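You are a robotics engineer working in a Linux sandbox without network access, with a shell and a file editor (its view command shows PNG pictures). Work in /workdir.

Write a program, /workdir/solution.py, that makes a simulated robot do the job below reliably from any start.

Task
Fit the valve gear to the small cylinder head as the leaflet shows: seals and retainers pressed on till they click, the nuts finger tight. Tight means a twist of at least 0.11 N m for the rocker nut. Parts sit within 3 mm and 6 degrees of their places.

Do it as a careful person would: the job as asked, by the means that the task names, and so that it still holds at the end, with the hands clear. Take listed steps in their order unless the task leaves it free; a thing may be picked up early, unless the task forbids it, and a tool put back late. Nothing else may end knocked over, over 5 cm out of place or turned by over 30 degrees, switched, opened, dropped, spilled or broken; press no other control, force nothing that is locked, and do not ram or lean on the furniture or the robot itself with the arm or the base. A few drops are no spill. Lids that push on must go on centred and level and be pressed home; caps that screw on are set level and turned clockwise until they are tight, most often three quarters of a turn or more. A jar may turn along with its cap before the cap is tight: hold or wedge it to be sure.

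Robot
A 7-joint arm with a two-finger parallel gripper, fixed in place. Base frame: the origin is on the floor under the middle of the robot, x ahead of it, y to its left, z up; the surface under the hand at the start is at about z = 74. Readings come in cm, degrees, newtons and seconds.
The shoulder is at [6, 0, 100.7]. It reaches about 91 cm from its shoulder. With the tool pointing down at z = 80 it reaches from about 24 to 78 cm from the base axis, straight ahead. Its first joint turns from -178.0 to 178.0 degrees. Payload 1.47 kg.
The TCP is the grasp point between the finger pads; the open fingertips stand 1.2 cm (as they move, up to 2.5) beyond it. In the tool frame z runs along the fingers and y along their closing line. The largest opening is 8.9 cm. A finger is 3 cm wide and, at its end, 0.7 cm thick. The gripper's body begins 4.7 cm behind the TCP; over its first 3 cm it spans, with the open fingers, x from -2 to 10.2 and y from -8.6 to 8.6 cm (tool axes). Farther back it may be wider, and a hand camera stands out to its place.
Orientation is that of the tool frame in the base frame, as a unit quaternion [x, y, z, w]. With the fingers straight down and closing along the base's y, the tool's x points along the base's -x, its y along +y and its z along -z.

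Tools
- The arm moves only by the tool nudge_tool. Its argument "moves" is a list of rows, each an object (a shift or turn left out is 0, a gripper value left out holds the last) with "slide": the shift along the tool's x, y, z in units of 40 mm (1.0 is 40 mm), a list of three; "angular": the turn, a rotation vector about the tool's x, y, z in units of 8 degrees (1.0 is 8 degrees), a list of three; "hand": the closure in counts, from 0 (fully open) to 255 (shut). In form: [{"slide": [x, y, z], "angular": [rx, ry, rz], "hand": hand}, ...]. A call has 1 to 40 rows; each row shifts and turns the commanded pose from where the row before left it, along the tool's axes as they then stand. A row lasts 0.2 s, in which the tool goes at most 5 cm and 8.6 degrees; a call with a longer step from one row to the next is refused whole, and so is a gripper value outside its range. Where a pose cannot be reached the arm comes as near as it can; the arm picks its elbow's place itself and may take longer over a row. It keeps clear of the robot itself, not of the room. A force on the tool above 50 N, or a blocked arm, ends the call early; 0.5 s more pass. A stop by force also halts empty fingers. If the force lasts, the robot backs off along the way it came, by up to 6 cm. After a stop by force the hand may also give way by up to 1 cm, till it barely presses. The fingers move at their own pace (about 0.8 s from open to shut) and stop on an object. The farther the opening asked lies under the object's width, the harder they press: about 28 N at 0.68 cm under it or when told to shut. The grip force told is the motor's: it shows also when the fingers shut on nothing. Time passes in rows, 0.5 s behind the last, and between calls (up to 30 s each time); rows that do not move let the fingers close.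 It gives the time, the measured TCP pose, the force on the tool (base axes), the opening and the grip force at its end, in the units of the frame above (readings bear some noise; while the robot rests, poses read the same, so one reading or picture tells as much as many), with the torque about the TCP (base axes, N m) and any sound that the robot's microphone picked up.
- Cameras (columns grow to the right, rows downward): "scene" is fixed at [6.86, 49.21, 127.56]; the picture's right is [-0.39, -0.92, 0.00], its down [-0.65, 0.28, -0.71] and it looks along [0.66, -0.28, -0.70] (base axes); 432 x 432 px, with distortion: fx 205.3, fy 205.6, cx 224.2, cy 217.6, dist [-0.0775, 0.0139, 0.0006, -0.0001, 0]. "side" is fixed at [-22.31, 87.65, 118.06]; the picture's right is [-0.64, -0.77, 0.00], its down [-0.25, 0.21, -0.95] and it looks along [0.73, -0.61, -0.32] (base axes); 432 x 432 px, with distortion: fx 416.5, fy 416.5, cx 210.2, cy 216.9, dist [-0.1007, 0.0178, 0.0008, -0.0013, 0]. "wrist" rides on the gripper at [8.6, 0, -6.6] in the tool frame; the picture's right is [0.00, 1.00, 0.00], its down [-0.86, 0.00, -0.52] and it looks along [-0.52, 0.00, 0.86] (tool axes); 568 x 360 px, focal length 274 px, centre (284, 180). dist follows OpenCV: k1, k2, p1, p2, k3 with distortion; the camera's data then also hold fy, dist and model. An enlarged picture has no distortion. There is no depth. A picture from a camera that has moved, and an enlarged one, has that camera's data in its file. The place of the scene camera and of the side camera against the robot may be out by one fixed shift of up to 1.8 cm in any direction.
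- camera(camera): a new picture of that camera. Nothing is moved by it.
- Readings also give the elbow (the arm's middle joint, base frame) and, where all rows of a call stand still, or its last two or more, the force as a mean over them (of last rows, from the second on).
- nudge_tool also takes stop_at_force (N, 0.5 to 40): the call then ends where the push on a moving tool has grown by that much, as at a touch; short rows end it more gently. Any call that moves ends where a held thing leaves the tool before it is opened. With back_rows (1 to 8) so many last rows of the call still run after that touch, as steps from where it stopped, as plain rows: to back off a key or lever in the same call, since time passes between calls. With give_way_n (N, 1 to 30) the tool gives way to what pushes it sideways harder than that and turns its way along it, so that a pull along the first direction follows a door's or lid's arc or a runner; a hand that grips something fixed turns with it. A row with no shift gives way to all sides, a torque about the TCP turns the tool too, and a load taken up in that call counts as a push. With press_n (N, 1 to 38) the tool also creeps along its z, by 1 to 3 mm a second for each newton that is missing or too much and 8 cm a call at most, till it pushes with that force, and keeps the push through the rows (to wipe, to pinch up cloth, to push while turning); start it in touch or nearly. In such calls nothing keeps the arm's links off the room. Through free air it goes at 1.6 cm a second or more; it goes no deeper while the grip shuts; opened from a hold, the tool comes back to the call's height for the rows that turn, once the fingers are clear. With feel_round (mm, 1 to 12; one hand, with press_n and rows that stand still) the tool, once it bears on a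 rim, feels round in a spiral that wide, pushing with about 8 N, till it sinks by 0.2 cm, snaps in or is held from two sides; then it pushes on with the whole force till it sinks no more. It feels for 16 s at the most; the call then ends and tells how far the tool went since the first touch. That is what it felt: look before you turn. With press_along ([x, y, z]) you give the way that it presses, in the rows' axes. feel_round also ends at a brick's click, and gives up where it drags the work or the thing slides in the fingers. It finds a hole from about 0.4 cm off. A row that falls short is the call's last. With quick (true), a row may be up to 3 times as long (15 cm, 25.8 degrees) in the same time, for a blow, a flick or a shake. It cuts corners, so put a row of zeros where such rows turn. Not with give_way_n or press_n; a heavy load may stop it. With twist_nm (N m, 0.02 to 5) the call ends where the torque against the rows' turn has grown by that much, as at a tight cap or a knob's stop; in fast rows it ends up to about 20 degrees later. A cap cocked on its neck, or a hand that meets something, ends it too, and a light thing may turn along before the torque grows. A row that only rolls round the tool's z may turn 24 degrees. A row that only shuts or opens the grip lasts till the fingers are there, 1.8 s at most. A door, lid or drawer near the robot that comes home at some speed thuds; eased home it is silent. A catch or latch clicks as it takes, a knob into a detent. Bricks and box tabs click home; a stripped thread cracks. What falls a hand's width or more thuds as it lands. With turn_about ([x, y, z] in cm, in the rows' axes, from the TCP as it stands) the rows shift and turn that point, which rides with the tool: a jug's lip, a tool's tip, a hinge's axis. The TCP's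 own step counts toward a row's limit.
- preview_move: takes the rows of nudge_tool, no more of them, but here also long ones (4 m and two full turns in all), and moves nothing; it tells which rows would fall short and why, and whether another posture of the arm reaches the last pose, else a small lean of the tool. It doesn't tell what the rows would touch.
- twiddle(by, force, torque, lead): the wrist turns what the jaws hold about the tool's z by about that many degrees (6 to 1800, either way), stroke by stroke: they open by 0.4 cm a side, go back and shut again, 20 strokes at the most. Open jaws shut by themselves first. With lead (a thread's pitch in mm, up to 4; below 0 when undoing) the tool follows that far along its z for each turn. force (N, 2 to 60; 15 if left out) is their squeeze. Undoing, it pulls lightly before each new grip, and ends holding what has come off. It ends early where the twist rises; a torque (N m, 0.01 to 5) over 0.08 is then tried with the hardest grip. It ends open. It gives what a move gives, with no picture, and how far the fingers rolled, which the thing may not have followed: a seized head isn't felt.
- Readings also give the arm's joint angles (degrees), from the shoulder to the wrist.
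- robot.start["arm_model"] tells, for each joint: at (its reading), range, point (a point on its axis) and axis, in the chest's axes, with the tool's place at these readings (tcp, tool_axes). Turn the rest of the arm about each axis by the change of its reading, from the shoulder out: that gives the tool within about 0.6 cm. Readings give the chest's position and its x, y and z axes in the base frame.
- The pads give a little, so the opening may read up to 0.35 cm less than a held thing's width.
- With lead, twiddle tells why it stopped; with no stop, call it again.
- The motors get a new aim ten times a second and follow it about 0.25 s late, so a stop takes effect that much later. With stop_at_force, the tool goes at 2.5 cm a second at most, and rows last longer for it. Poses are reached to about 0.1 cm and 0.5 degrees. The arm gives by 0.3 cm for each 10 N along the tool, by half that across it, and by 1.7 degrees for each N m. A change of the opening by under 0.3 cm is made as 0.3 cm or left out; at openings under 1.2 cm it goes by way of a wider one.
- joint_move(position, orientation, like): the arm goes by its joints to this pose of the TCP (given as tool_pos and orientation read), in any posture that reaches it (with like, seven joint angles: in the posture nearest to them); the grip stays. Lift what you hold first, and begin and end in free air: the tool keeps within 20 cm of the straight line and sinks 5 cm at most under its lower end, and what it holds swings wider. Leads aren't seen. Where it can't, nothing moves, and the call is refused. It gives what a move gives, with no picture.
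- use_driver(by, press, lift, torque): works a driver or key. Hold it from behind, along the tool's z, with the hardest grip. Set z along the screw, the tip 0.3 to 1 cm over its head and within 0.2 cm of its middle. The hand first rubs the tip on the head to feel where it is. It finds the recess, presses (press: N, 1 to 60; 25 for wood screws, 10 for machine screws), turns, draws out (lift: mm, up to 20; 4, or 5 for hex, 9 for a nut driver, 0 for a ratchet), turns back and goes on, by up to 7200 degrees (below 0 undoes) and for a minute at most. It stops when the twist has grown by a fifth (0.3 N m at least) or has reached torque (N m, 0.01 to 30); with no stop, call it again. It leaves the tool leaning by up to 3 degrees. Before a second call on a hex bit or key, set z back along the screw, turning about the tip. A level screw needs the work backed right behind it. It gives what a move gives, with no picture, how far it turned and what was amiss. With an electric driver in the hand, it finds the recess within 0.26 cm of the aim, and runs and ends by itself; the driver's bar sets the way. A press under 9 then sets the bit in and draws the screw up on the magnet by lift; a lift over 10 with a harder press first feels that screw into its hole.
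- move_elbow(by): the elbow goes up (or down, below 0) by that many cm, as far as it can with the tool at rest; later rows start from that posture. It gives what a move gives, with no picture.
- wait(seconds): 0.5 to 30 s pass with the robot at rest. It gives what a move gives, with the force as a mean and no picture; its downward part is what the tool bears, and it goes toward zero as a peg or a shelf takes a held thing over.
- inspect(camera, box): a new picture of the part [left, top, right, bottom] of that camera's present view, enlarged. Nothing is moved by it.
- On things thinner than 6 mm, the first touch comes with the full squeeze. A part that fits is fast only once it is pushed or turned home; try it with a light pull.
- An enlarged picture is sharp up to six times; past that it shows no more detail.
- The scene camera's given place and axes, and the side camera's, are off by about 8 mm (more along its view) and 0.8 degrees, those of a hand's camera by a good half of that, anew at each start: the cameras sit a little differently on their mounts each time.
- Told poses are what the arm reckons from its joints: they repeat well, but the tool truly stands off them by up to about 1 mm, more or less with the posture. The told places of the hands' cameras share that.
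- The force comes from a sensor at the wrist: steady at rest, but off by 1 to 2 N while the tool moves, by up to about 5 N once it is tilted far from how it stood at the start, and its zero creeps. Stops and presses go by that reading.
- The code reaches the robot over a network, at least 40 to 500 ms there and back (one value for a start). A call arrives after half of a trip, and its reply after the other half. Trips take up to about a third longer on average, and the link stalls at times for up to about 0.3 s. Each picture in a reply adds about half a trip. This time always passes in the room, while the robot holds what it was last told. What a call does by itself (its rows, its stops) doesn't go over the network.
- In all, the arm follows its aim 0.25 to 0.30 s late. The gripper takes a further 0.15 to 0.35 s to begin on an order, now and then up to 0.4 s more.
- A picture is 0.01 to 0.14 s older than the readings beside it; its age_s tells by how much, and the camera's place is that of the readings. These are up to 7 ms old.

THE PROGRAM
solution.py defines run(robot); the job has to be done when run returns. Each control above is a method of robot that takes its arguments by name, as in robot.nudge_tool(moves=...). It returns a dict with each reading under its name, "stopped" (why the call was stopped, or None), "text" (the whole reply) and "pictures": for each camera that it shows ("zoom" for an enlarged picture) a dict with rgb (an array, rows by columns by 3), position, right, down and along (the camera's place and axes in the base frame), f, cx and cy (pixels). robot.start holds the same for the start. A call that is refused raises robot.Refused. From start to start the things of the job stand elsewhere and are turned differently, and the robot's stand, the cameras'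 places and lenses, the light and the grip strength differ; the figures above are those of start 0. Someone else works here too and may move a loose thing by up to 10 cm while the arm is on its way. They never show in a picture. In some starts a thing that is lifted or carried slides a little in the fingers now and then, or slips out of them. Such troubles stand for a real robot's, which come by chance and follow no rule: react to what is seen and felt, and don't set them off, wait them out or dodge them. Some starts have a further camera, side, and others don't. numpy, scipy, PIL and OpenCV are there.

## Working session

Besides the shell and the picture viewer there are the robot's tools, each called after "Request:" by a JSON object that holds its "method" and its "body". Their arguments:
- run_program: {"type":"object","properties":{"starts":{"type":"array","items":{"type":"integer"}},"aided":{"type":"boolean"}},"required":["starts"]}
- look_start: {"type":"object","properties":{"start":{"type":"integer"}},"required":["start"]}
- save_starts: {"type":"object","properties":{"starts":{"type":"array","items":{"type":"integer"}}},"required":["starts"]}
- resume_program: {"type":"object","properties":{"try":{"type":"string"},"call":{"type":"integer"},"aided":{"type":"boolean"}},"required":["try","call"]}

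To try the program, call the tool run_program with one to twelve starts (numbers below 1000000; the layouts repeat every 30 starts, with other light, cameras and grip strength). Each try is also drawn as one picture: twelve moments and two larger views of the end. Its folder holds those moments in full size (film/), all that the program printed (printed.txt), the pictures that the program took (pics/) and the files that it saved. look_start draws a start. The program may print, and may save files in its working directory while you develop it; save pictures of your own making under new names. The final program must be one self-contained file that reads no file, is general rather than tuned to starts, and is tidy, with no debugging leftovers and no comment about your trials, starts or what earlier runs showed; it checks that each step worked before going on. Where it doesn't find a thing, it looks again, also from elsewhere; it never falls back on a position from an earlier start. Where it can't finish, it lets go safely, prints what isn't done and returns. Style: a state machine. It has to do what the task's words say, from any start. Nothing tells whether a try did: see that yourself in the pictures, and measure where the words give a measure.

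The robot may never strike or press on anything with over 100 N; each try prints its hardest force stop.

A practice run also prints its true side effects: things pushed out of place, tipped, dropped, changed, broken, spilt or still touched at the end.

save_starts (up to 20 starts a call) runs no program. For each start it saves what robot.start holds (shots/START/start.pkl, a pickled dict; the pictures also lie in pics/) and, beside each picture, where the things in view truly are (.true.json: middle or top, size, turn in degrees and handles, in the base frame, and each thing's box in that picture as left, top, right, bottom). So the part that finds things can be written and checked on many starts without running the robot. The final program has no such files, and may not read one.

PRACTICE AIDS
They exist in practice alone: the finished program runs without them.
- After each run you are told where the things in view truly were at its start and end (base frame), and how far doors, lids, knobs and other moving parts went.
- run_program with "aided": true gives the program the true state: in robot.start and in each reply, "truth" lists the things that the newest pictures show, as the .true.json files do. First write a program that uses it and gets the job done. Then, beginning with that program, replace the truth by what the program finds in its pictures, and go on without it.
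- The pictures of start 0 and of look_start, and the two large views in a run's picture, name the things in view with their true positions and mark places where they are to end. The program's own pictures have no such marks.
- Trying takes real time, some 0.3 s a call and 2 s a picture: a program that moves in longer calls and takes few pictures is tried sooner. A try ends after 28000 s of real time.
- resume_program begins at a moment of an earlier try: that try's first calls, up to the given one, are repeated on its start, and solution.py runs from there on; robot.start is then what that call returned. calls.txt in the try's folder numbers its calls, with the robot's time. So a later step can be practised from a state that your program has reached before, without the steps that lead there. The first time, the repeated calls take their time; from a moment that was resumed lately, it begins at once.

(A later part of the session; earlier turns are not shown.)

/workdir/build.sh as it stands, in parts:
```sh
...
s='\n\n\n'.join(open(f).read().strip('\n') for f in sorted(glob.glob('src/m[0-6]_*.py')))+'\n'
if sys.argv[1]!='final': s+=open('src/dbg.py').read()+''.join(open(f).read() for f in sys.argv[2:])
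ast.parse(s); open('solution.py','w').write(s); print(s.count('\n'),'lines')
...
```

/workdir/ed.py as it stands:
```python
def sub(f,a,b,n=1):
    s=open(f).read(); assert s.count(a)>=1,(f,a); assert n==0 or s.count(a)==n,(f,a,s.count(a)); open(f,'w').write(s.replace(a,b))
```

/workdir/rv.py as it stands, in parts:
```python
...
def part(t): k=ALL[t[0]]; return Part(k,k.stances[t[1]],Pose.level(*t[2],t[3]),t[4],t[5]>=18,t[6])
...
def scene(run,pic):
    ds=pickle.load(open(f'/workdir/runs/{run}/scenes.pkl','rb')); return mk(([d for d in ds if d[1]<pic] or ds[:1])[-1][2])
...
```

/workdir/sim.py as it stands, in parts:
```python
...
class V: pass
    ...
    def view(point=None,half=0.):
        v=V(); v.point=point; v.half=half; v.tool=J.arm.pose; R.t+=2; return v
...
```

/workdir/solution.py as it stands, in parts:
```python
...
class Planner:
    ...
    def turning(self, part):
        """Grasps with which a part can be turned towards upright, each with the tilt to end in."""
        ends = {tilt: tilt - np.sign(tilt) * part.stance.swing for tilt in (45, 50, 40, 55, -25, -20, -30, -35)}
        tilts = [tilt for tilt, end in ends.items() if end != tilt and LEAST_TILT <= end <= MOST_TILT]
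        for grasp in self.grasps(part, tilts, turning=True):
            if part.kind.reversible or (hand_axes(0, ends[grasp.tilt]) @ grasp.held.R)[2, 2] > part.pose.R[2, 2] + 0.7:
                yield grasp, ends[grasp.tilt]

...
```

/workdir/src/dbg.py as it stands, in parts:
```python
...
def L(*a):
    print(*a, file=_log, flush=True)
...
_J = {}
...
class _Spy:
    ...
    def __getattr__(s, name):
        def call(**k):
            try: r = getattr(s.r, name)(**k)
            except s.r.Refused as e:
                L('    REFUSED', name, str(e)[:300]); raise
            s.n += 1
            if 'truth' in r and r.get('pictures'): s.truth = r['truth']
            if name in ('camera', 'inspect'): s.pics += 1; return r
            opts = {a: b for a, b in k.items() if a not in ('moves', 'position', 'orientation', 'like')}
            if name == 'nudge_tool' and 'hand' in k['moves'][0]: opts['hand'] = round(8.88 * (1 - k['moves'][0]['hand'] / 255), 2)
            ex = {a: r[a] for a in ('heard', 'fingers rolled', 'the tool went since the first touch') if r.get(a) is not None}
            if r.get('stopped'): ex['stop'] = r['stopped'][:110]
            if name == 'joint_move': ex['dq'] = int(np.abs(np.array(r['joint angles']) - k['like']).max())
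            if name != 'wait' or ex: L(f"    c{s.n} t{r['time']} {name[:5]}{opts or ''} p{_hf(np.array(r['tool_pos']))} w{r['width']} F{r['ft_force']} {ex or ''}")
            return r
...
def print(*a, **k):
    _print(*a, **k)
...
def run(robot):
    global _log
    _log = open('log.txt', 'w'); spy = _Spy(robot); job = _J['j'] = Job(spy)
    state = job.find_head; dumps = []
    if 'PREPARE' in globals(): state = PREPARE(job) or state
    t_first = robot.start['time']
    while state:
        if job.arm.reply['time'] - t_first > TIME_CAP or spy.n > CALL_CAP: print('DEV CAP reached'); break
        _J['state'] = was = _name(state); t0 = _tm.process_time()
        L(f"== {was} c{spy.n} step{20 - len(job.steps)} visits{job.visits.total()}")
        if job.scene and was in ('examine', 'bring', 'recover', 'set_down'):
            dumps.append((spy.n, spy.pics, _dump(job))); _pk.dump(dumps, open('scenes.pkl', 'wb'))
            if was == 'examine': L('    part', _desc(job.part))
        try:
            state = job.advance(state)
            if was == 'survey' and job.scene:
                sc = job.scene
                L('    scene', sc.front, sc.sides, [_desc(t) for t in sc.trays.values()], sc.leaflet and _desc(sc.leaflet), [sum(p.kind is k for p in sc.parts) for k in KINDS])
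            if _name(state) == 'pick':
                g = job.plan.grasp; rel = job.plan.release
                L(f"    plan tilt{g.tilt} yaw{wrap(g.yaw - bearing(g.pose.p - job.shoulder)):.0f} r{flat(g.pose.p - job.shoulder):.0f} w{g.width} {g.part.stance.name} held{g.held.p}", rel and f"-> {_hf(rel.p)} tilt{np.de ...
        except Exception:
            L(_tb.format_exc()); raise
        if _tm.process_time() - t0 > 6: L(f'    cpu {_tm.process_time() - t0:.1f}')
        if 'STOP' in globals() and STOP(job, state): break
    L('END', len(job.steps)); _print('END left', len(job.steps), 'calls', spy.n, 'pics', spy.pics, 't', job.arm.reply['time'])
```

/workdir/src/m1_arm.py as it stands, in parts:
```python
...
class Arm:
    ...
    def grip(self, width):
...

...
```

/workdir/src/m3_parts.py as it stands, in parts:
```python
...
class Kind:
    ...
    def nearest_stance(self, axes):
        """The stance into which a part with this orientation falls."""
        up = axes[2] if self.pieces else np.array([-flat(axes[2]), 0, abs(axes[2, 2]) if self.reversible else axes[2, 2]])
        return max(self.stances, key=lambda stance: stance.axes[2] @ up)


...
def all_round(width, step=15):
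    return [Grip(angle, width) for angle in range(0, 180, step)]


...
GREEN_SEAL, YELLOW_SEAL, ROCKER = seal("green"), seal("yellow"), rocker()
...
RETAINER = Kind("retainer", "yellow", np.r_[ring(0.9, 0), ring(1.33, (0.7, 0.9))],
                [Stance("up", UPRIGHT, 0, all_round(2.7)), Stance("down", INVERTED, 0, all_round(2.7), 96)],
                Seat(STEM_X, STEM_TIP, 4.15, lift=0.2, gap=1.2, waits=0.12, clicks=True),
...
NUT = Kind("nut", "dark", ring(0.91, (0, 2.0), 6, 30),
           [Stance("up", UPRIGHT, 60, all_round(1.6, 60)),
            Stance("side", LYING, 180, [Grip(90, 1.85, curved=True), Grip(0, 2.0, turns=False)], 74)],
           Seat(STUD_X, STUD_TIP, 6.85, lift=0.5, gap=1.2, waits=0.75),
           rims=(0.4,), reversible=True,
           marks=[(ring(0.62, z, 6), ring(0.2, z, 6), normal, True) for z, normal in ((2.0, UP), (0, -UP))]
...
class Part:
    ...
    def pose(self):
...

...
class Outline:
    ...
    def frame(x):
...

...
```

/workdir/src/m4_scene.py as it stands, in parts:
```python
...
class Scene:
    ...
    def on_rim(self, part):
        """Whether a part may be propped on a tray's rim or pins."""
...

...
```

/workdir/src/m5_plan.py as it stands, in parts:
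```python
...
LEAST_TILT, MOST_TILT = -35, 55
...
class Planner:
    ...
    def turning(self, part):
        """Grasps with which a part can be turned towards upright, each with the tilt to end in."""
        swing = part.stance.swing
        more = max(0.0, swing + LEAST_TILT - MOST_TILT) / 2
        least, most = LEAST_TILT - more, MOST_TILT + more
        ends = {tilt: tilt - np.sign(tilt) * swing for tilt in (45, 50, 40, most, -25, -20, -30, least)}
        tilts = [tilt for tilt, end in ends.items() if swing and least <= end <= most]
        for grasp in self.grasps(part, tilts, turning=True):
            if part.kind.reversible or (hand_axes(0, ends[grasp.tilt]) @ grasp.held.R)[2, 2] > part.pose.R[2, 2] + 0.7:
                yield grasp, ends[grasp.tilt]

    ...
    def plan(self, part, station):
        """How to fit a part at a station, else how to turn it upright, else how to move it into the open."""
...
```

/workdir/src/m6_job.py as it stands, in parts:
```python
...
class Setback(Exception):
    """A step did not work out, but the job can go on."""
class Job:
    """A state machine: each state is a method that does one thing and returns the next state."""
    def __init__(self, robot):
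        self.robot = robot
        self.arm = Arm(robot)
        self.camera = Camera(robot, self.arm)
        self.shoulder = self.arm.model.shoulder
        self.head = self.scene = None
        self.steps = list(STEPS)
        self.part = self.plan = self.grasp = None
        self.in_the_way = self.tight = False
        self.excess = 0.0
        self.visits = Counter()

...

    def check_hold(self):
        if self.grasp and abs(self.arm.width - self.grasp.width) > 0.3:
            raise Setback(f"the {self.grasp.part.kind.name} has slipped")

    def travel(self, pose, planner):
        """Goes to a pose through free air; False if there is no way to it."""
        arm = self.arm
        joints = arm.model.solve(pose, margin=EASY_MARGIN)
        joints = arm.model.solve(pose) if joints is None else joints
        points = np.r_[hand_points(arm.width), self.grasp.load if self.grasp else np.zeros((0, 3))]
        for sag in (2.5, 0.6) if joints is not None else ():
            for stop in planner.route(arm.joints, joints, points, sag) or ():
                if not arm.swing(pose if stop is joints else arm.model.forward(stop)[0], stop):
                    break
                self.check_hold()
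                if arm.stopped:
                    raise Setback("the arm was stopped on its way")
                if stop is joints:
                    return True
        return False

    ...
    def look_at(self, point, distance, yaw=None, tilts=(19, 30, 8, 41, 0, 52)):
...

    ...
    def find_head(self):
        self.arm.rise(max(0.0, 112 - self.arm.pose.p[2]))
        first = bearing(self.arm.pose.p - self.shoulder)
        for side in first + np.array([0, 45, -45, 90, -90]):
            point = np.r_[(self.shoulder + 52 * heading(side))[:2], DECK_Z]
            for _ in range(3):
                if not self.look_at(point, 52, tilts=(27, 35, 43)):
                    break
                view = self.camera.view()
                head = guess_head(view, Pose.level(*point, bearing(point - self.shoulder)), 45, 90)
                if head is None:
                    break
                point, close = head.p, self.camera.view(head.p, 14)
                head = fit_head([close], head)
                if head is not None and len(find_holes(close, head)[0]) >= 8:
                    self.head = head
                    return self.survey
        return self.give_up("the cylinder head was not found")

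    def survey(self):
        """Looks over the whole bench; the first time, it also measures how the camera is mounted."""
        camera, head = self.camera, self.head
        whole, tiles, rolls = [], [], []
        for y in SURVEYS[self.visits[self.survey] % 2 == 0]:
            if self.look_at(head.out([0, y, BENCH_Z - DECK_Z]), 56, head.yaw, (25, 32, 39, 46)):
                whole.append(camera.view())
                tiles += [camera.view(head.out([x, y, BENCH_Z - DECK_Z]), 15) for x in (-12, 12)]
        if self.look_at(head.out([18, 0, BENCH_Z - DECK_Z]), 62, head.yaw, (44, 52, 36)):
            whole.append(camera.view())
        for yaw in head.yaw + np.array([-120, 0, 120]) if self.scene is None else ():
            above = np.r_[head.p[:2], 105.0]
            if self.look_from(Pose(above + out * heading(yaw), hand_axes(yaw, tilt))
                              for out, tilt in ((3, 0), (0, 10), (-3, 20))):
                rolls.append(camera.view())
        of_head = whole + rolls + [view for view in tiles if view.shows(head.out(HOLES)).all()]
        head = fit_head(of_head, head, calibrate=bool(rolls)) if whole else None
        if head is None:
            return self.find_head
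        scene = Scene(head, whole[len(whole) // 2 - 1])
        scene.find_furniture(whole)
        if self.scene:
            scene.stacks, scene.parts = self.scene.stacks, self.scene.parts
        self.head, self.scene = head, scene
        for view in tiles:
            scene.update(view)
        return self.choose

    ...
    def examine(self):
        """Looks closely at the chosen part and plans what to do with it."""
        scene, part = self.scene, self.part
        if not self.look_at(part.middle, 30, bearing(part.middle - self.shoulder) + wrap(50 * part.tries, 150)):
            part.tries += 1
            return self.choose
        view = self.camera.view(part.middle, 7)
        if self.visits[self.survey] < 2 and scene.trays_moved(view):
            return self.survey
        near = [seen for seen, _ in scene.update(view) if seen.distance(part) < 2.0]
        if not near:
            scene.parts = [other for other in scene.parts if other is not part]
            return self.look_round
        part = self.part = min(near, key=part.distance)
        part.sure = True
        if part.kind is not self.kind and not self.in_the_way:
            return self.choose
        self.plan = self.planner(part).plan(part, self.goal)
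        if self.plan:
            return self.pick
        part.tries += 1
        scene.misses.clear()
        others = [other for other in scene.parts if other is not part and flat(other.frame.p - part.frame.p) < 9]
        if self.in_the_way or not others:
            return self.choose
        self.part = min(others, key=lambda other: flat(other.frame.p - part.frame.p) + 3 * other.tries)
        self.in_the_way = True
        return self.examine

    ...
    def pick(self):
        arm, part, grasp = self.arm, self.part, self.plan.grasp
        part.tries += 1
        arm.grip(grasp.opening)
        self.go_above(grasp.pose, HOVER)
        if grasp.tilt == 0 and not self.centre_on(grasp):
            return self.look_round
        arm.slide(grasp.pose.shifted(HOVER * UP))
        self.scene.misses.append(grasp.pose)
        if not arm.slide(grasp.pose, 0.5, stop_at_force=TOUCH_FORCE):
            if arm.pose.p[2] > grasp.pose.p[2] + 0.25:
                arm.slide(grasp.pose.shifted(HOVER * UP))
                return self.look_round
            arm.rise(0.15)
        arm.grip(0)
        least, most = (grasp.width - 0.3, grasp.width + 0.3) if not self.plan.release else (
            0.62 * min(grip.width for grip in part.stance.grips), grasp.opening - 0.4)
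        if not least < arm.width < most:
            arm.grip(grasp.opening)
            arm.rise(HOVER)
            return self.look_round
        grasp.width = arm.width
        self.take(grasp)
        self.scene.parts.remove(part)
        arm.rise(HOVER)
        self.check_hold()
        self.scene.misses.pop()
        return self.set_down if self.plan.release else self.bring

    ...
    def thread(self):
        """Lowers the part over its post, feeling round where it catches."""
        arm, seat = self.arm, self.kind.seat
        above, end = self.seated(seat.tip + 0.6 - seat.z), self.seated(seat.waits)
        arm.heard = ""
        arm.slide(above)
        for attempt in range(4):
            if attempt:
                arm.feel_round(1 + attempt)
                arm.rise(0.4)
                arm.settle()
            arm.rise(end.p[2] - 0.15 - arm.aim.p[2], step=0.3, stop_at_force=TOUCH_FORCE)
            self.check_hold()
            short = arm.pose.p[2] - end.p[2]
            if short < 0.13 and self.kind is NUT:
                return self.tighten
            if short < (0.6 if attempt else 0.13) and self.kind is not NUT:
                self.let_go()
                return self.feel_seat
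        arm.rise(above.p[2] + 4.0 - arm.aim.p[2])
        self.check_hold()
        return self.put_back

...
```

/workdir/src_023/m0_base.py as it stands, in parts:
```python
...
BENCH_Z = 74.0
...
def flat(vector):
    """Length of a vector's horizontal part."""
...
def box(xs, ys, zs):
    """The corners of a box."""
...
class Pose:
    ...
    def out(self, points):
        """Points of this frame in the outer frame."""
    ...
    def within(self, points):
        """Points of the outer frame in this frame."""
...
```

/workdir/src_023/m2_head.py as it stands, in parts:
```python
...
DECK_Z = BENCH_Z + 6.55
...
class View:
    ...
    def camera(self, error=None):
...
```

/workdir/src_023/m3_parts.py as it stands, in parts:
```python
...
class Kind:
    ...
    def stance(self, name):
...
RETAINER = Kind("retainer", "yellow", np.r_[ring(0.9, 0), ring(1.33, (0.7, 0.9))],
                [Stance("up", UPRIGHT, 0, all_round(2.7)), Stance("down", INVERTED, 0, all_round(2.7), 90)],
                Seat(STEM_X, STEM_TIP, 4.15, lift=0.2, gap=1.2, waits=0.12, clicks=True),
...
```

```bash
cd /workdir && export OMP_NUM_THREADS=1 OPENBLAS_NUM_THREADS=1; python3 - <<'P'
from ed import sub
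f='src/m3_parts.py'
sub(f,'all_round(2.7), 96)','all_round(2.7), 90)')
sub(f,'''        """The stance into which a part with this orientation falls."""
        up = axes[2] if self.pieces else np.array([-flat(axes[2]), 0, abs(axes[2, 2]) if self.reversible else axes[2, 2]])
        return max(self.stances, key=lambda stance: stance.axes[2] @ up)
''','''        """The stance into which a part with this orientation falls; from a balance it falls upright."""
        up = axes[2] if self is ROCKER else [-flat(axes[2]), 0, abs(axes[2, 2]) if self.reversible else axes[2, 2]]
        return max(self.stances, key=lambda stance: stance.axes[2] @ up + 0.05 * (stance.name == "up"))
''')
f='src/m5_plan.py'
sub(f,'''        swing = part.stance.swing
        more = max(0.0, swing + LEAST_TILT - MOST_TILT) / 2
        least, most = LEAST_TILT - more, MOST_TILT + more
        ends = {tilt: tilt - np.sign(tilt) * swing for tilt in (45, 50, 40, most, -25, -20, -30, least)}
        tilts = [tilt for tilt, end in ends.items() if swing and least <= end <= most]
''','''        ends = {tilt: tilt - np.sign(tilt) * part.stance.swing for tilt in (45, 50, 40, 55, -25, -20, -30, -35)}
        tilts = [tilt for tilt, end in ends.items() if end != tilt and LEAST_TILT <= end <= MOST_TILT]
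''')
f='src/m6_job.py'
sub(f,'''        least, most = (grasp.width - 0.3, grasp.width + 0.3) if not self.plan.release else (
            0.62 * min(grip.width for grip in part.stance.grips), grasp.opening - 0.4)
        if not least < arm.width < most:
''','''        if not (1.0 < arm.width < grasp.opening - 0.4 if self.plan.release else abs(arm.width - grasp.width) < 0.3):
''')
sub(f,'self.in_the_way = self.tight = False','self.in_the_way = self.tight = self.stale = False')
sub(f,'''    def check_hold(self):
        if self.grasp and abs(self.arm.width - self.grasp.width) > 0.3:
            raise''','''    def slipped(self):
        return self.grasp and abs(self.arm.width - self.grasp.width) > 0.3

    def check_hold(self):
        if self.slipped():
            raise''')
sub(f,'''        for yaw in head.yaw + np.array([-120, 0, 120]) if self.scene is None else ():
''','''        for point in head.out(box([9], (-8, 8), [BENCH_Z - DECK_Z])) if self.visits[self.survey] > 1 else ():
            if self.look_at(point, 36, head.yaw):
                tiles.append(camera.view(point, 11))
        for yaw in head.yaw + np.array([-120, 0, 120]) if self.scene is None else ():
''')
sub(f,'''        self.head, self.scene = head, scene
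''','''        self.head, self.scene, self.stale = head, scene, False
''')
sub(f,'''        scene, part = self.scene, self.part
''','''        scene, part = self.scene, self.part
        if self.stale:
            return self.survey
''')
sub(f,'''        if head is None:
            raise Setback("the head is not where it was")
''','''        if head is None:
            self.stale = True
            raise Setback("the head is not where it was")
''')
sub(f,'''            self.check_hold()
            short = arm.pose.p[2] - end.p[2]
            if short < 0.13 and self.kind is NUT:
                return self.tighten
            if short < (0.6 if attempt else 0.13) and self.kind is not NUT:
''','''            short = arm.pose.p[2] - end.p[2]
            if self.kind is NUT and short < 0.13 and not self.slipped():
                return self.tighten
            if self.kind is not NUT and short < (0.6 if attempt else 0.13) or self.slipped():
''')
sub('src/dbg.py',"L('    REFUSED', name, str(e)[:300]); raise","L('    REFUSED', name, str(e)[:200], np.round(k.get('like', 0)), 'from', _J['j'].arm.joints); raise")
sub('src/dbg.py',"w{g.width} {g.part.stance.name} held","w{g.width} {g.part.stance.name} op{g.opening:.1f} held")
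P
cat > src/x.py <<'P'
TIME_CAP = 900
_T = {}
def STOP(job, state):
    if not job.scene: return False
    if not _T:
        far = sorted((p for p in job.scene.parts if p.kind in (ROCKER, NUT)), key=lambda p: -flat(p.frame.p - job.shoulder))
        _T['t'] = [p.frame.p.copy() for p in far[:4] if flat(p.frame.p - job.shoulder) > 72 or job.scene.on_rim(p)]
        _T['n'] = 0
    return _T.get('end')
_ch = Job.choose
def _choose(self):
    while _T['t']:
        near = [p for p in self.scene.parts if flat(p.frame.p - _T['t'][0]) < 2.5]
        _T['n'] += 1
        if near and _T['n'] < 5:
            self.part, self.in_the_way = min(near, key=lambda p: flat(p.frame.p - _T['t'][0])), True
            return self.examine
        print('target', self.scene.bench.within(_T['t'].pop(0)), 'left' if near else 'gone', _T['n']); _T['n'] = 0; self.visits.clear()
    _T['end'] = True
    return self.choose
_choose.__name__ = 'choose'
Job.choose = _choose
P
./build.sh dev src/x.py; python3 sim.py 0.03 2 20 3 8 | cut -c1-200
```

```text
1818 lines
20 OK  picks40 t1979 cpu8 [drop spring/side [-7. 43.]] <Setback: the spring has slipped.> [drop spring/side [-9. 4.]] <Setback: the spring has slipped.> spring/side:t50y-5>50 spring/side:t50y87>-32 sp
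3 OK  picks33 t1809 cpu6 [drop retain/up [-9. 3.]] <Setback: the retainer has slipped.> [drop nut/up [-18. -13.]] <Setback: the nut has slipped.> [drop nut/up [ 1. 15.]] <Setback: the nut has slipped.
8 OK  picks37 t1815 cpu8 NOPLAN(yellow/side[16. 34.] y-136 r74) NOPLAN(spring/up[15. 36.] y0 r74) [drop rocker/side [10. 6.]] <Setback: the rocker arm has slipped.> rocker/up:t0y-3 [drop nut/side [-15
```

```bash
cd /workdir && ls && cat build.sh && cat src/x.py && wc -l src/*.py && ls runs | tail -5
```

```text
ba.py
ba2.py
build.sh
cal0.pkl
cals.pkl
devlib.py
dv.py
ed.py
exp.py
gba.py
gba2.py
gba3.py
gobs.pkl
grid.py
layouts.pkl
lg.sh
mk_layouts.py
montage.py
ov.py
ov2.py
pics
runs
rv.py
shots
sim.py
sm.py
solution.py
src
src_022
src_023
start0
stats.py
stats2.py
sv.py
t_chroma.py
t_close.py
t_close2.py
t_closefit.py
t_cover.py
t_dbg.py
t_dead.py
t_dims.py
t_head.py
t_leaf.py
t_leaf2.py
t_list.py
t_masks.py
t_mv.py
t_off.py
t_off2.py
t_one.py
t_ortho.py
t_ph.py
t_plan.py
t_resurv.py
t_scene.py
t_side.py
t_spr.py
t_surv.py
tb.py
v
#!/bin/bash
# build.sh [final | dev [extra.py]]
cd /workdir
python3 - "$@" <<'P'
import sys,glob,ast
s='\n\n\n'.join(open(f).read().strip('\n') for f in sorted(glob.glob('src/m[0-6]_*.py')))+'\n'
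if sys.argv[1]!='final': s+=open('src/dbg.py').read()+''.join(open(f).read() for f in sys.argv[2:])
ast.parse(s); open('solution.py','w').write(s); print(s.count('\n'),'lines')
P
TIME_CAP = 900
_T = {}
def STOP(job, state):
    if not job.scene: return False
    if not _T:
        far = sorted((p for p in job.scene.parts if p.kind in (ROCKER, NUT)), key=lambda p: -flat(p.frame.p - job.shoulder))
        _T['t'] = [p.frame.p.copy() for p in far[:4] if flat(p.frame.p - job.shoulder) > 72 or job.scene.on_rim(p)]
        _T['n'] = 0
    return _T.get('end')
_ch = Job.choose
def _choose(self):
    while _T['t']:
        near = [p for p in self.scene.parts if flat(p.frame.p - _T['t'][0]) < 2.5]
        _T['n'] += 1
        if near and _T['n'] < 5:
            self.part, self.in_the_way = min(near, key=lambda p: flat(p.frame.p - _T['t'][0])), True
            return self.examine
        print('target', self.scene.bench.within(_T['t'].pop(0)), 'left' if near else 'gone', _T['n']); _T['n'] = 0; self.visits.clear()
    _T['end'] = True
    return self.choose
_choose.__name__ = 'choose'
Job.choose = _choose
   44 src/collect.py
   91 src/dbg.py
  104 src/m0_base.py
  140 src/m1_arm.py
  195 src/m2_head.py
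  302 src/m3_parts.py
  187 src/m4_scene.py
  306 src/m5_plan.py
  464 src/m6_job.py
   22 src/x.py
 1855 total
024_start22
024_start24
024_start26
024_start5
024_start6
```

```bash
cd /workdir && cat src/m0_base.py src/m1_arm.py src/m2_head.py
```

```text
"""Fits seals, springs, retainers, rocker arms and nuts to a small cylinder head.

Lengths are in cm, angles in degrees, forces in newtons; poses are in the robot's base frame.
"""
import functools
import itertools
from collections import Counter
from dataclasses import dataclass

import cv2
import numpy as np
from scipy import ndimage
from scipy.optimize import least_squares
from scipy.spatial.transform import Rotation

UP = np.array([0.0, 0.0, 1.0])
BENCH_Z = 74.0


# ---------------------------------------------------------------------------------------------
# Geometry
# ---------------------------------------------------------------------------------------------

def turn(vector):
    """Rotation matrix of a rotation vector in degrees."""
    return cv2.Rodrigues(np.radians(np.asarray(vector, float)))[0]


def turn_between(a, b):
    """Rotation vector in degrees, in the axes of a, that takes orientation a to b."""
    return np.degrees(Rotation.from_matrix(a.T @ b).as_rotvec())


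def heading(yaw):
    return np.array([np.cos(np.radians(yaw)), np.sin(np.radians(yaw)), 0.0])


def bearing(vector):
    return float(np.degrees(np.arctan2(vector[1], vector[0])))


def wrap(angle, period=360.0):
    return (angle + period / 2) % period - period / 2


def norm(vector):
    return float(np.linalg.norm(vector))


def flat(vector):
    """Length of a vector's horizontal part."""
    return float(np.hypot(vector[0], vector[1]))


def hand_axes(yaw, tilt=0.0):
    """Fingers down with the camera on the side `yaw`; a tilt above 0 swings the fingers that way."""
    return turn([0, 0, yaw + 180]) @ np.diag([-1.0, 1.0, -1.0]) @ turn([0, tilt, 0])


def box(xs, ys, zs):
    """The corners of a box."""
    return np.array(list(itertools.product(xs, ys, zs)), float)


def ring(radius, heights, count=24, phase=0.0, centre=(0.0, 0.0)):
    """Points on circles about a vertical axis."""
    return np.array([radius * heading(phase + 360 * i / count) + [*centre, z]
                     for z in np.atleast_1d(heights) for i in range(count)])


@dataclass
class Pose:
    p: np.ndarray
    R: np.ndarray

    @staticmethod
    def level(x, y, z, yaw):
        return Pose(np.array([x, y, z], float), turn([0, 0, yaw]))

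    def __matmul__(self, other):
        return Pose(self.p + self.R @ other.p, self.R @ other.R)

    def inverse(self):
        return Pose(-self.R.T @ self.p, self.R.T)

    def out(self, points):
        """Points of this frame in the outer frame."""
        return np.asarray(points, float) @ self.R.T + self.p

    def within(self, points):
        """Points of the outer frame in this frame."""
        return (np.asarray(points, float) - self.p) @ self.R

    def shifted(self, shift):
        return Pose(self.p + shift, self.R)

    def toward(self, other, share):
        return Pose(self.p + share * (other.p - self.p), self.R @ turn(share * turn_between(self.R, other.R)))

    @property
    def yaw(self):
        return bearing(self.R[:, 0])


# ---------------------------------------------------------------------------------------------
# The arm
# ---------------------------------------------------------------------------------------------

OPEN = 8.88
CAMERA_MOUNT = Pose(np.array([8.635, 0.0, -6.6]),
                    np.array([[0.0, -0.8553, -0.5182], [1.0, 0.0, 0.0], [0.0, -0.5182, 0.8553]]))


def tip_reach(width):
    """How far the fingertips stand beyond the TCP at an opening."""
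    return np.sqrt(5.5 ** 2 - (width / 2 - 0.895) ** 2) - 3.004


def finger_boxes(width):
    """The two pads and their backings in the tool frame, each as ranges along x, y and z."""
    tip, half = tip_reach(width), width / 2
    return [((-across, across), (side * half, side * (half + thick)), (tip - 4.0, tip - short))
            for side in (1, -1) for across, thick, short in ((1.55, 0.7, 0.0), (0.75, 1.35, 0.8))]


class Kinematics:
    def __init__(self, start):
        model = start["arm_model"]
        chest = np.array(start["chest position"], float)
        self.at = np.array(model["at"], float)
        self.limits = np.array(model["range"], float)
        self.points = np.array(model["point"], float) + chest
        self.axes = np.array(model["axis"], float)
        self.axes /= np.linalg.norm(self.axes, axis=1, keepdims=True)
        self.tool = Pose(np.array(start["tool_pos"], float), Rotation.from_quat(start["orientation"]).as_matrix())
        self.shoulder = self.points[0]

    def forward(self, joints):
        """The tool's pose, and a point on each joint's axis and its direction."""
        R, t = np.eye(3), np.zeros(3)
        points, axes = np.empty((7, 3)), np.empty((7, 3))
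        for i, change in enumerate(np.radians(joints - self.at)):
            points[i], axes[i] = R @ self.points[i] + t, R @ self.axes[i]
            step = cv2.Rodrigues(axes[i] * change)[0]
            R, t = step @ R, step @ (t - points[i]) + points[i]
        return Pose(R @ self.tool.p + t, R @ self.tool.R), points, axes

    def solve(self, pose, seed=None, margin=4.0):
        """Joint angles with the elbow up that reach the pose, or None."""
        low, high = self.limits[:, 0] + margin, self.limits[:, 1] - margin
        if seed is None:
            side = bearing(pose.p - 20 * pose.R[:, 2] - self.shoulder)
            roll = wrap(side - bearing(pose.R[:, 1]) - 90)
            seed = [side, 10, 0, 100, 0, max(15.0, 60 - np.degrees(np.arccos(-pose.R[2, 2]))), roll]
        joints = np.clip(np.array(seed, float), low, high)
        for step in range(60):
            now, points, axes = self.forward(joints)
            error = np.r_[pose.p - now.p, 20 * cv2.Rodrigues(pose.R @ now.R.T)[0].ravel()]
            if norm(error) < 0.03 and step > 5:
                return joints
            if norm(error) > 2.0 and step > 22:
                break
            jacobian = np.r_[np.cross(axes, now.p - points).T, 20 * axes.T]
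            pull = np.radians([0, 0, -0.3 * joints[2], 0, -0.1 * joints[4], 0, 0]) * (step < 12)
            inverse = jacobian.T @ np.linalg.inv(jacobian @ jacobian.T + np.eye(6))
            change = np.degrees(inverse @ (error - jacobian @ pull) + pull)
            joints = np.clip(joints + change * min(1.0, 20 / max(np.abs(change).max(), 1e-9)), low, high)
        return None


class Arm:
    """Moves the arm and keeps its latest readings and its commanded pose."""

    def __init__(self, robot):
        self.robot = robot
        self.model = Kinematics(robot.start)
        self.reply = robot.start
        self.aim = self.pose
        self.heard = ""

    @property
    def pose(self):
        return Pose(np.array(self.reply["tool_pos"], float), Rotation.from_quat(self.reply["orientation"]).as_matrix())

    @property
    def joints(self):
        return np.array(self.reply["joint angles"], float)

    @property
    def width(self):
        return float(self.reply["width"])

    @property
    def stopped(self):
        return self.reply.get("stopped") or ""

    def note(self, reply):
        self.reply = reply
        self.heard += " " + str(reply.get("heard") or "")

    def settle(self, tolerance=0.2):
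        """Comes to rest in free air, and takes the pose as its aim if the two have drifted apart."""
        self.note(self.robot.wait(seconds=0.5))
        if norm(turn_between(self.aim.R, self.pose.R)) > 1.0:
            self.aim = self.pose
        elif norm(self.aim.p - self.pose.p) > tolerance:
            self.aim = Pose(self.pose.p, self.aim.R)

    def swing(self, pose, joints):
        """Goes towards a pose by the joints; False if the robot refuses."""
        try:
            self.note(self.robot.joint_move(position=pose.p.tolist(), like=joints.tolist(),
                                            orientation=Rotation.from_matrix(pose.R).as_quat().tolist()))
        except self.robot.Refused:
            return False
        self.aim = self.pose if self.stopped else pose
        return True

    def slide(self, pose, step=3.0, **options):
        """Goes to a pose in a straight line, `step` cm a row; False if it is stopped on the way."""
        start = self.aim
        shift, spin = pose.p - start.p, turn_between(start.R, pose.R)
        count = int(np.clip(np.ceil(max(norm(shift) / step, norm(spin) / 6)), 1, 40))
        rows = [{"slide": ((start.R @ turn(spin * i / count)).T @ shift / count / 4).tolist(),
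                 "angular": (spin / count / 8).tolist()} for i in range(count)]
        self.note(self.robot.nudge_tool(moves=rows, **options))
        share = (self.pose.p - start.p) @ shift / max(shift @ shift, 1e-6) if self.stopped else 1.0
        self.aim = start.toward(pose, np.clip(share, 0, 1))
        return not self.stopped

    def rise(self, height, **options):
        return self.slide(self.aim.shifted(height * UP), **options)

    def feel_round(self, reach):
        """Pushes lightly along the fingers and spirals out by `reach` mm until the held part sinks."""
        self.note(self.robot.nudge_tool(moves=[{"slide": [0, 0, 0]}] * 10, press_n=10, feel_round=reach))
        self.aim = Pose(self.pose.p, self.aim.R)

    def grip(self, width):
        self.note(self.robot.nudge_tool(moves=[{"hand": float(np.clip(255 * (1 - width / OPEN), 0, 255))}]))

    def twiddle(self, **options):
        self.note(self.robot.twiddle(**options))
        self.aim = self.pose
# ---------------------------------------------------------------------------------------------
# Pictures, the cylinder head and the hand camera's true mounting
# ---------------------------------------------------------------------------------------------

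PICTURE = np.array([568, 360])
FOCAL = 274.4

# The head's frame lies in the middle of its deck, x from the valves towards the studs.
DECK_Z = BENCH_Z + 6.55
STATIONS = (-8.7, -2.9, 2.9, 8.7)
PORTS = ("EX", "IN", "IN", "EX")
STEM_X, STEM_TIP = -2.6, 5.8
STUD_X, STUD_TIP = 1.2, 7.8
HOLES = np.array([(-4.6, y, 0) for y in (-11.3, 0, 11.3)]
                 + [(4.6, y, 0) for y in (-11.3, -5.8, 0, 5.8, 11.3)]
                 + [(3.8, y, 0) for y in STATIONS])
HOLE_RADII = np.array([0.385] * 8 + [0.485] * 4)


def disc(diameter):
    size = max(1, int(diameter) // 2 * 2 + 1)
    return cv2.getStructuringElement(cv2.MORPH_ELLIPSE, (size, size))


class View:
    """A picture of the hand camera. `error` is the shared, estimated fault of its mounting."""

    def __init__(self, picture, tool, width, error):
        self.rgb = np.asarray(picture["rgb"])
        self.grey = self.rgb.astype(np.float32).mean(axis=2)
        self.logs = np.log(cv2.GaussianBlur(self.rgb.astype(np.float32), (0, 0), 0.8) + 10)
        self.size = np.array(self.grey.shape[::-1])
        self.f = float(picture["f"])
        self.centre = np.array([picture["cx"], picture["cy"]], float) - 0.5
        self.tool, self.width, self.error = tool, width, error

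    def camera(self, error=None):
        error = self.error if error is None else error
        return self.tool @ CAMERA_MOUNT @ Pose(error[:3], turn(error[3:]))

    def project(self, points, camera=None):
        local = (camera or self.camera()).within(points)
        return local[..., :2] / np.maximum(local[..., 2:], 0.5) * self.f + self.centre

    def on_level(self, pixels, z):
        """Where the rays through these pixels meet the height z."""
        camera, pixels = self.camera(), np.asarray(pixels, float)
        rays = np.concatenate([(pixels - self.centre) / self.f, np.ones_like(pixels[..., :1])], -1) @ camera.R.T
        return camera.p + rays * (z - camera.p[2]) / np.minimum(rays[..., 2:], -1e-3)

    def scale(self, point):
        """Pixels per cm at a point."""
        return self.f / max(self.camera().within(point)[2], 1.0)

    def shows(self, points, border=2):
        pixels = self.project(points)
        return np.all((pixels >= border) & (pixels <= self.size - 1 - border), axis=-1)

    def sample(self, image, points):
        """Values of an image (of this view's size) at points in space."""
        pixels = self.project(points).astype(np.float32)
        grid = pixels.reshape(-1, pixels.shape[-2], 2)
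        values = cv2.remap(np.asarray(image, np.float32), grid[..., 0], grid[..., 1], cv2.INTER_LINEAR)
        return values.reshape(pixels.shape[:-1] + image.shape[2:])


class Camera:
    """Takes pictures with the hand camera."""

    def __init__(self, robot, arm):
        self.robot, self.arm = robot, arm
        self.error = np.zeros(6)
        self.slants = []

    def view(self, point=None, half=0.0):
        """The whole picture, or an enlargement that reaches `half` cm above and below a point."""
        self.arm.settle()
        tool = self.arm.pose
        if point is None:
            picture = self.robot.camera(camera="wrist")["pictures"]["wrist"]
        else:
            local = (tool @ CAMERA_MOUNT).within(point)
            reach = np.clip(FOCAL * half / local[2] / PICTURE[1], 0.085, 0.5) * PICTURE
            middle = np.clip(local[:2] / local[2] * FOCAL + PICTURE / 2, reach, PICTURE - reach)
            frame = np.r_[middle - reach, middle + reach].tolist()
            picture = self.robot.inspect(camera="wrist", box=frame)["pictures"]["zoom"]
        # The camera's axes are told more finely than the tool's, but with a constant slant against them.
        axes = Rotation.from_matrix(np.column_stack([picture[axis] for axis in ("right", "down", "along")]))
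        told = axes.as_matrix() @ CAMERA_MOUNT.R.T
        self.slants.append(told @ turn_between(tool.R, told))
        return View(picture, Pose(tool.p, turn(-np.mean(self.slants, axis=0)) @ told), self.arm.width, self.error)


def level_grid(frame, x_range, y_range, step):
    """Points of a frame's x-y plane; the first index runs along x."""
    x, y = np.meshgrid(np.arange(*x_range, step), np.arange(*y_range, step), indexing="ij")
    return frame.out(np.stack([x, y, np.zeros_like(x)], -1))


def find_circle(view, frame, radius, reach, image=None):
    """The middle of a dark, round spot in a frame's x-y plane within `reach` of its origin, or None."""
    image = view.grey if image is None else image
    step, pixel = 0.05, 1 / view.scale(frame.p)
    half = radius + reach + 0.25
    patch = view.sample(image, level_grid(frame, (-half, half + 0.01), (-half, half + 0.01), step))
    spread = np.hypot(*np.mgrid[-1:1:2j * round(radius / step + 5) + 1j, -1:1:2j * round(radius / step + 5) + 1j])
    spread *= round(radius / step + 5) * step
    inner, outer = (spread < radius) & (spread > 0.4 * radius), (spread > radius) & (spread < radius + 0.2)
    contrast = cv2.matchTemplate(np.log(patch + 15), (outer / outer.sum() - inner / inner.sum()).astype(np.float32),
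                                 cv2.TM_CCORR)
    middle = (np.array(np.unravel_index(contrast.argmax(), contrast.shape)) + len(spread) // 2) * step - half
    angles = np.linspace(0, 2 * np.pi, 32, endpoint=False)
    spokes = np.column_stack([np.cos(angles), np.sin(angles)])
    span = max(0.12, 1.3 * pixel)
    radii = np.linspace(max(radius - span, 0.03), radius + span, 25)
    for _ in range(2):
        points = frame.out(np.pad(middle + spokes[:, None] * radii[:, None], ((0, 0), (0, 0), (0, 1))))
        if not view.shows(points).all():
            return None
        profiles = view.sample(image, points)
        rise = np.diff(profiles, axis=1)
        rise = np.maximum(rise - 0.5 * rise.max(axis=1, keepdims=True), 0) + 1e-9
        edges = rise @ (radii[1:] + radii[:-1]) / 2 / rise.sum(axis=1)
        good = profiles[:, 0] < 0.8 * profiles[:, -1]
        terms = np.column_stack([spokes, np.ones(len(spokes))])
        for _ in range(2):
            if good.mean() < 0.75:
                return None
            circle = np.linalg.lstsq(terms[good], edges[good], rcond=None)[0]
            good &= np.abs(terms @ circle - edges) < 0.025 + 0.3 * pixel
        middle = middle + circle[:2]
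    if good.mean() < 0.75 or abs(circle[2] - radius) > 0.05 + 0.4 * pixel:
        return None
    return frame.out([*middle, 0])


def guess_head(view, near, reach, swing):
    """The likeliest pose of the hole pattern within `reach` and `swing` of a pose, or None."""
    step, edge = 0.2, 64
    half = reach + edge * step
    grid = level_grid(Pose.level(*near.p[:2], DECK_Z, 0), (-half, half), (-half, half), step)
    deck = view.sample(view.grey, grid)
    around = cv2.morphologyEx(deck, cv2.MORPH_CLOSE, disc(1.5 / step))
    spots = np.clip(1 - deck / np.maximum(around, 20), 0, 0.5) * (around > 20)
    spots = cv2.dilate(cv2.GaussianBlur(spots, (0, 0), 1.0), disc(3)) - 1.5 * cv2.GaussianBlur(spots, (0, 0), 5.0)
    best, size = (1.2, None), len(spots) - 2 * edge
    for yaw in near.yaw + np.arange(-swing, swing + 0.1, 1.5):
        shifts = np.rint(HOLES @ turn([0, 0, yaw]).T / step).astype(int) + edge
        score = sum(spots[i:i + size, j:j + size] for i, j, _ in shifts)
        i, j = np.unravel_index(score.argmax(), score.shape)
        if score[i, j] > best[0]:
            best = score[i, j], Pose.level(*grid[i + edge, j + edge], yaw)
    return best[1]


def find_holes(view, head):
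    """The numbers and pixels of the deck's holes that a view shows near their expected places."""
    spots = {number: find_circle(view, head.shifted(head.R @ hole), radius, 0.4)
             for number, (hole, radius) in enumerate(zip(HOLES, HOLE_RADII)) if view.shows(head.out(hole))}
    numbers = [number for number, spot in spots.items() if spot is not None]
    return numbers, np.array([view.project(spots[number]) for number in numbers])


def fit_head(views, head, calibrate=False):
    """The head's pose from its holes, or None; `calibrate` also refines the camera's mounting."""
    error = views[0].error
    seen = []
    for view in views:
        holes = find_holes(view, head)
        if len(holes[0]) < 6:
            holes = max(holes, find_holes(view, guess_head(view, head, 3.0, 3.0) or head), key=lambda h: len(h[0]))
        if len(holes[0]) >= 3:
            seen.append((view, *holes))
    if len(seen) < (3 if calibrate else 1):
        return None

    def misfit(x):
        pose, mounting = Pose.level(*x[:4]), x[4:10] if calibrate else error
        rows = [(x[2:3] - DECK_Z) / 0.04]
        if calibrate:
            rows += [mounting[:3] / 0.5, mounting[3:] / 0.4, x[10:] / 0.03]
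        for k, (view, numbers, pixels) in enumerate(seen):
            camera = view.camera(mounting).shifted(x[10 + 3 * k:13 + 3 * k] if calibrate else 0)
            rows.append((view.project(pose.out(HOLES[numbers]), camera) - pixels).ravel() / 0.2)
        return np.concatenate(rows)

    start = np.r_[head.p, head.yaw, error, np.zeros(3 * len(seen))] if calibrate else np.r_[head.p, head.yaw]
    fit = least_squares(misfit, least_squares(misfit, start).x, loss="soft_l1", f_scale=2.0)
    head = Pose.level(*fit.x[:4])
    if calibrate:
        error[:] = fit.x[4:10]
    off = np.concatenate([np.linalg.norm(view.on_level(pixels, head.p[2]) - head.out(HOLES[numbers]), axis=1)
                          for view, numbers, pixels in seen])
    return head if np.percentile(off, 75) < 0.2 else None
```

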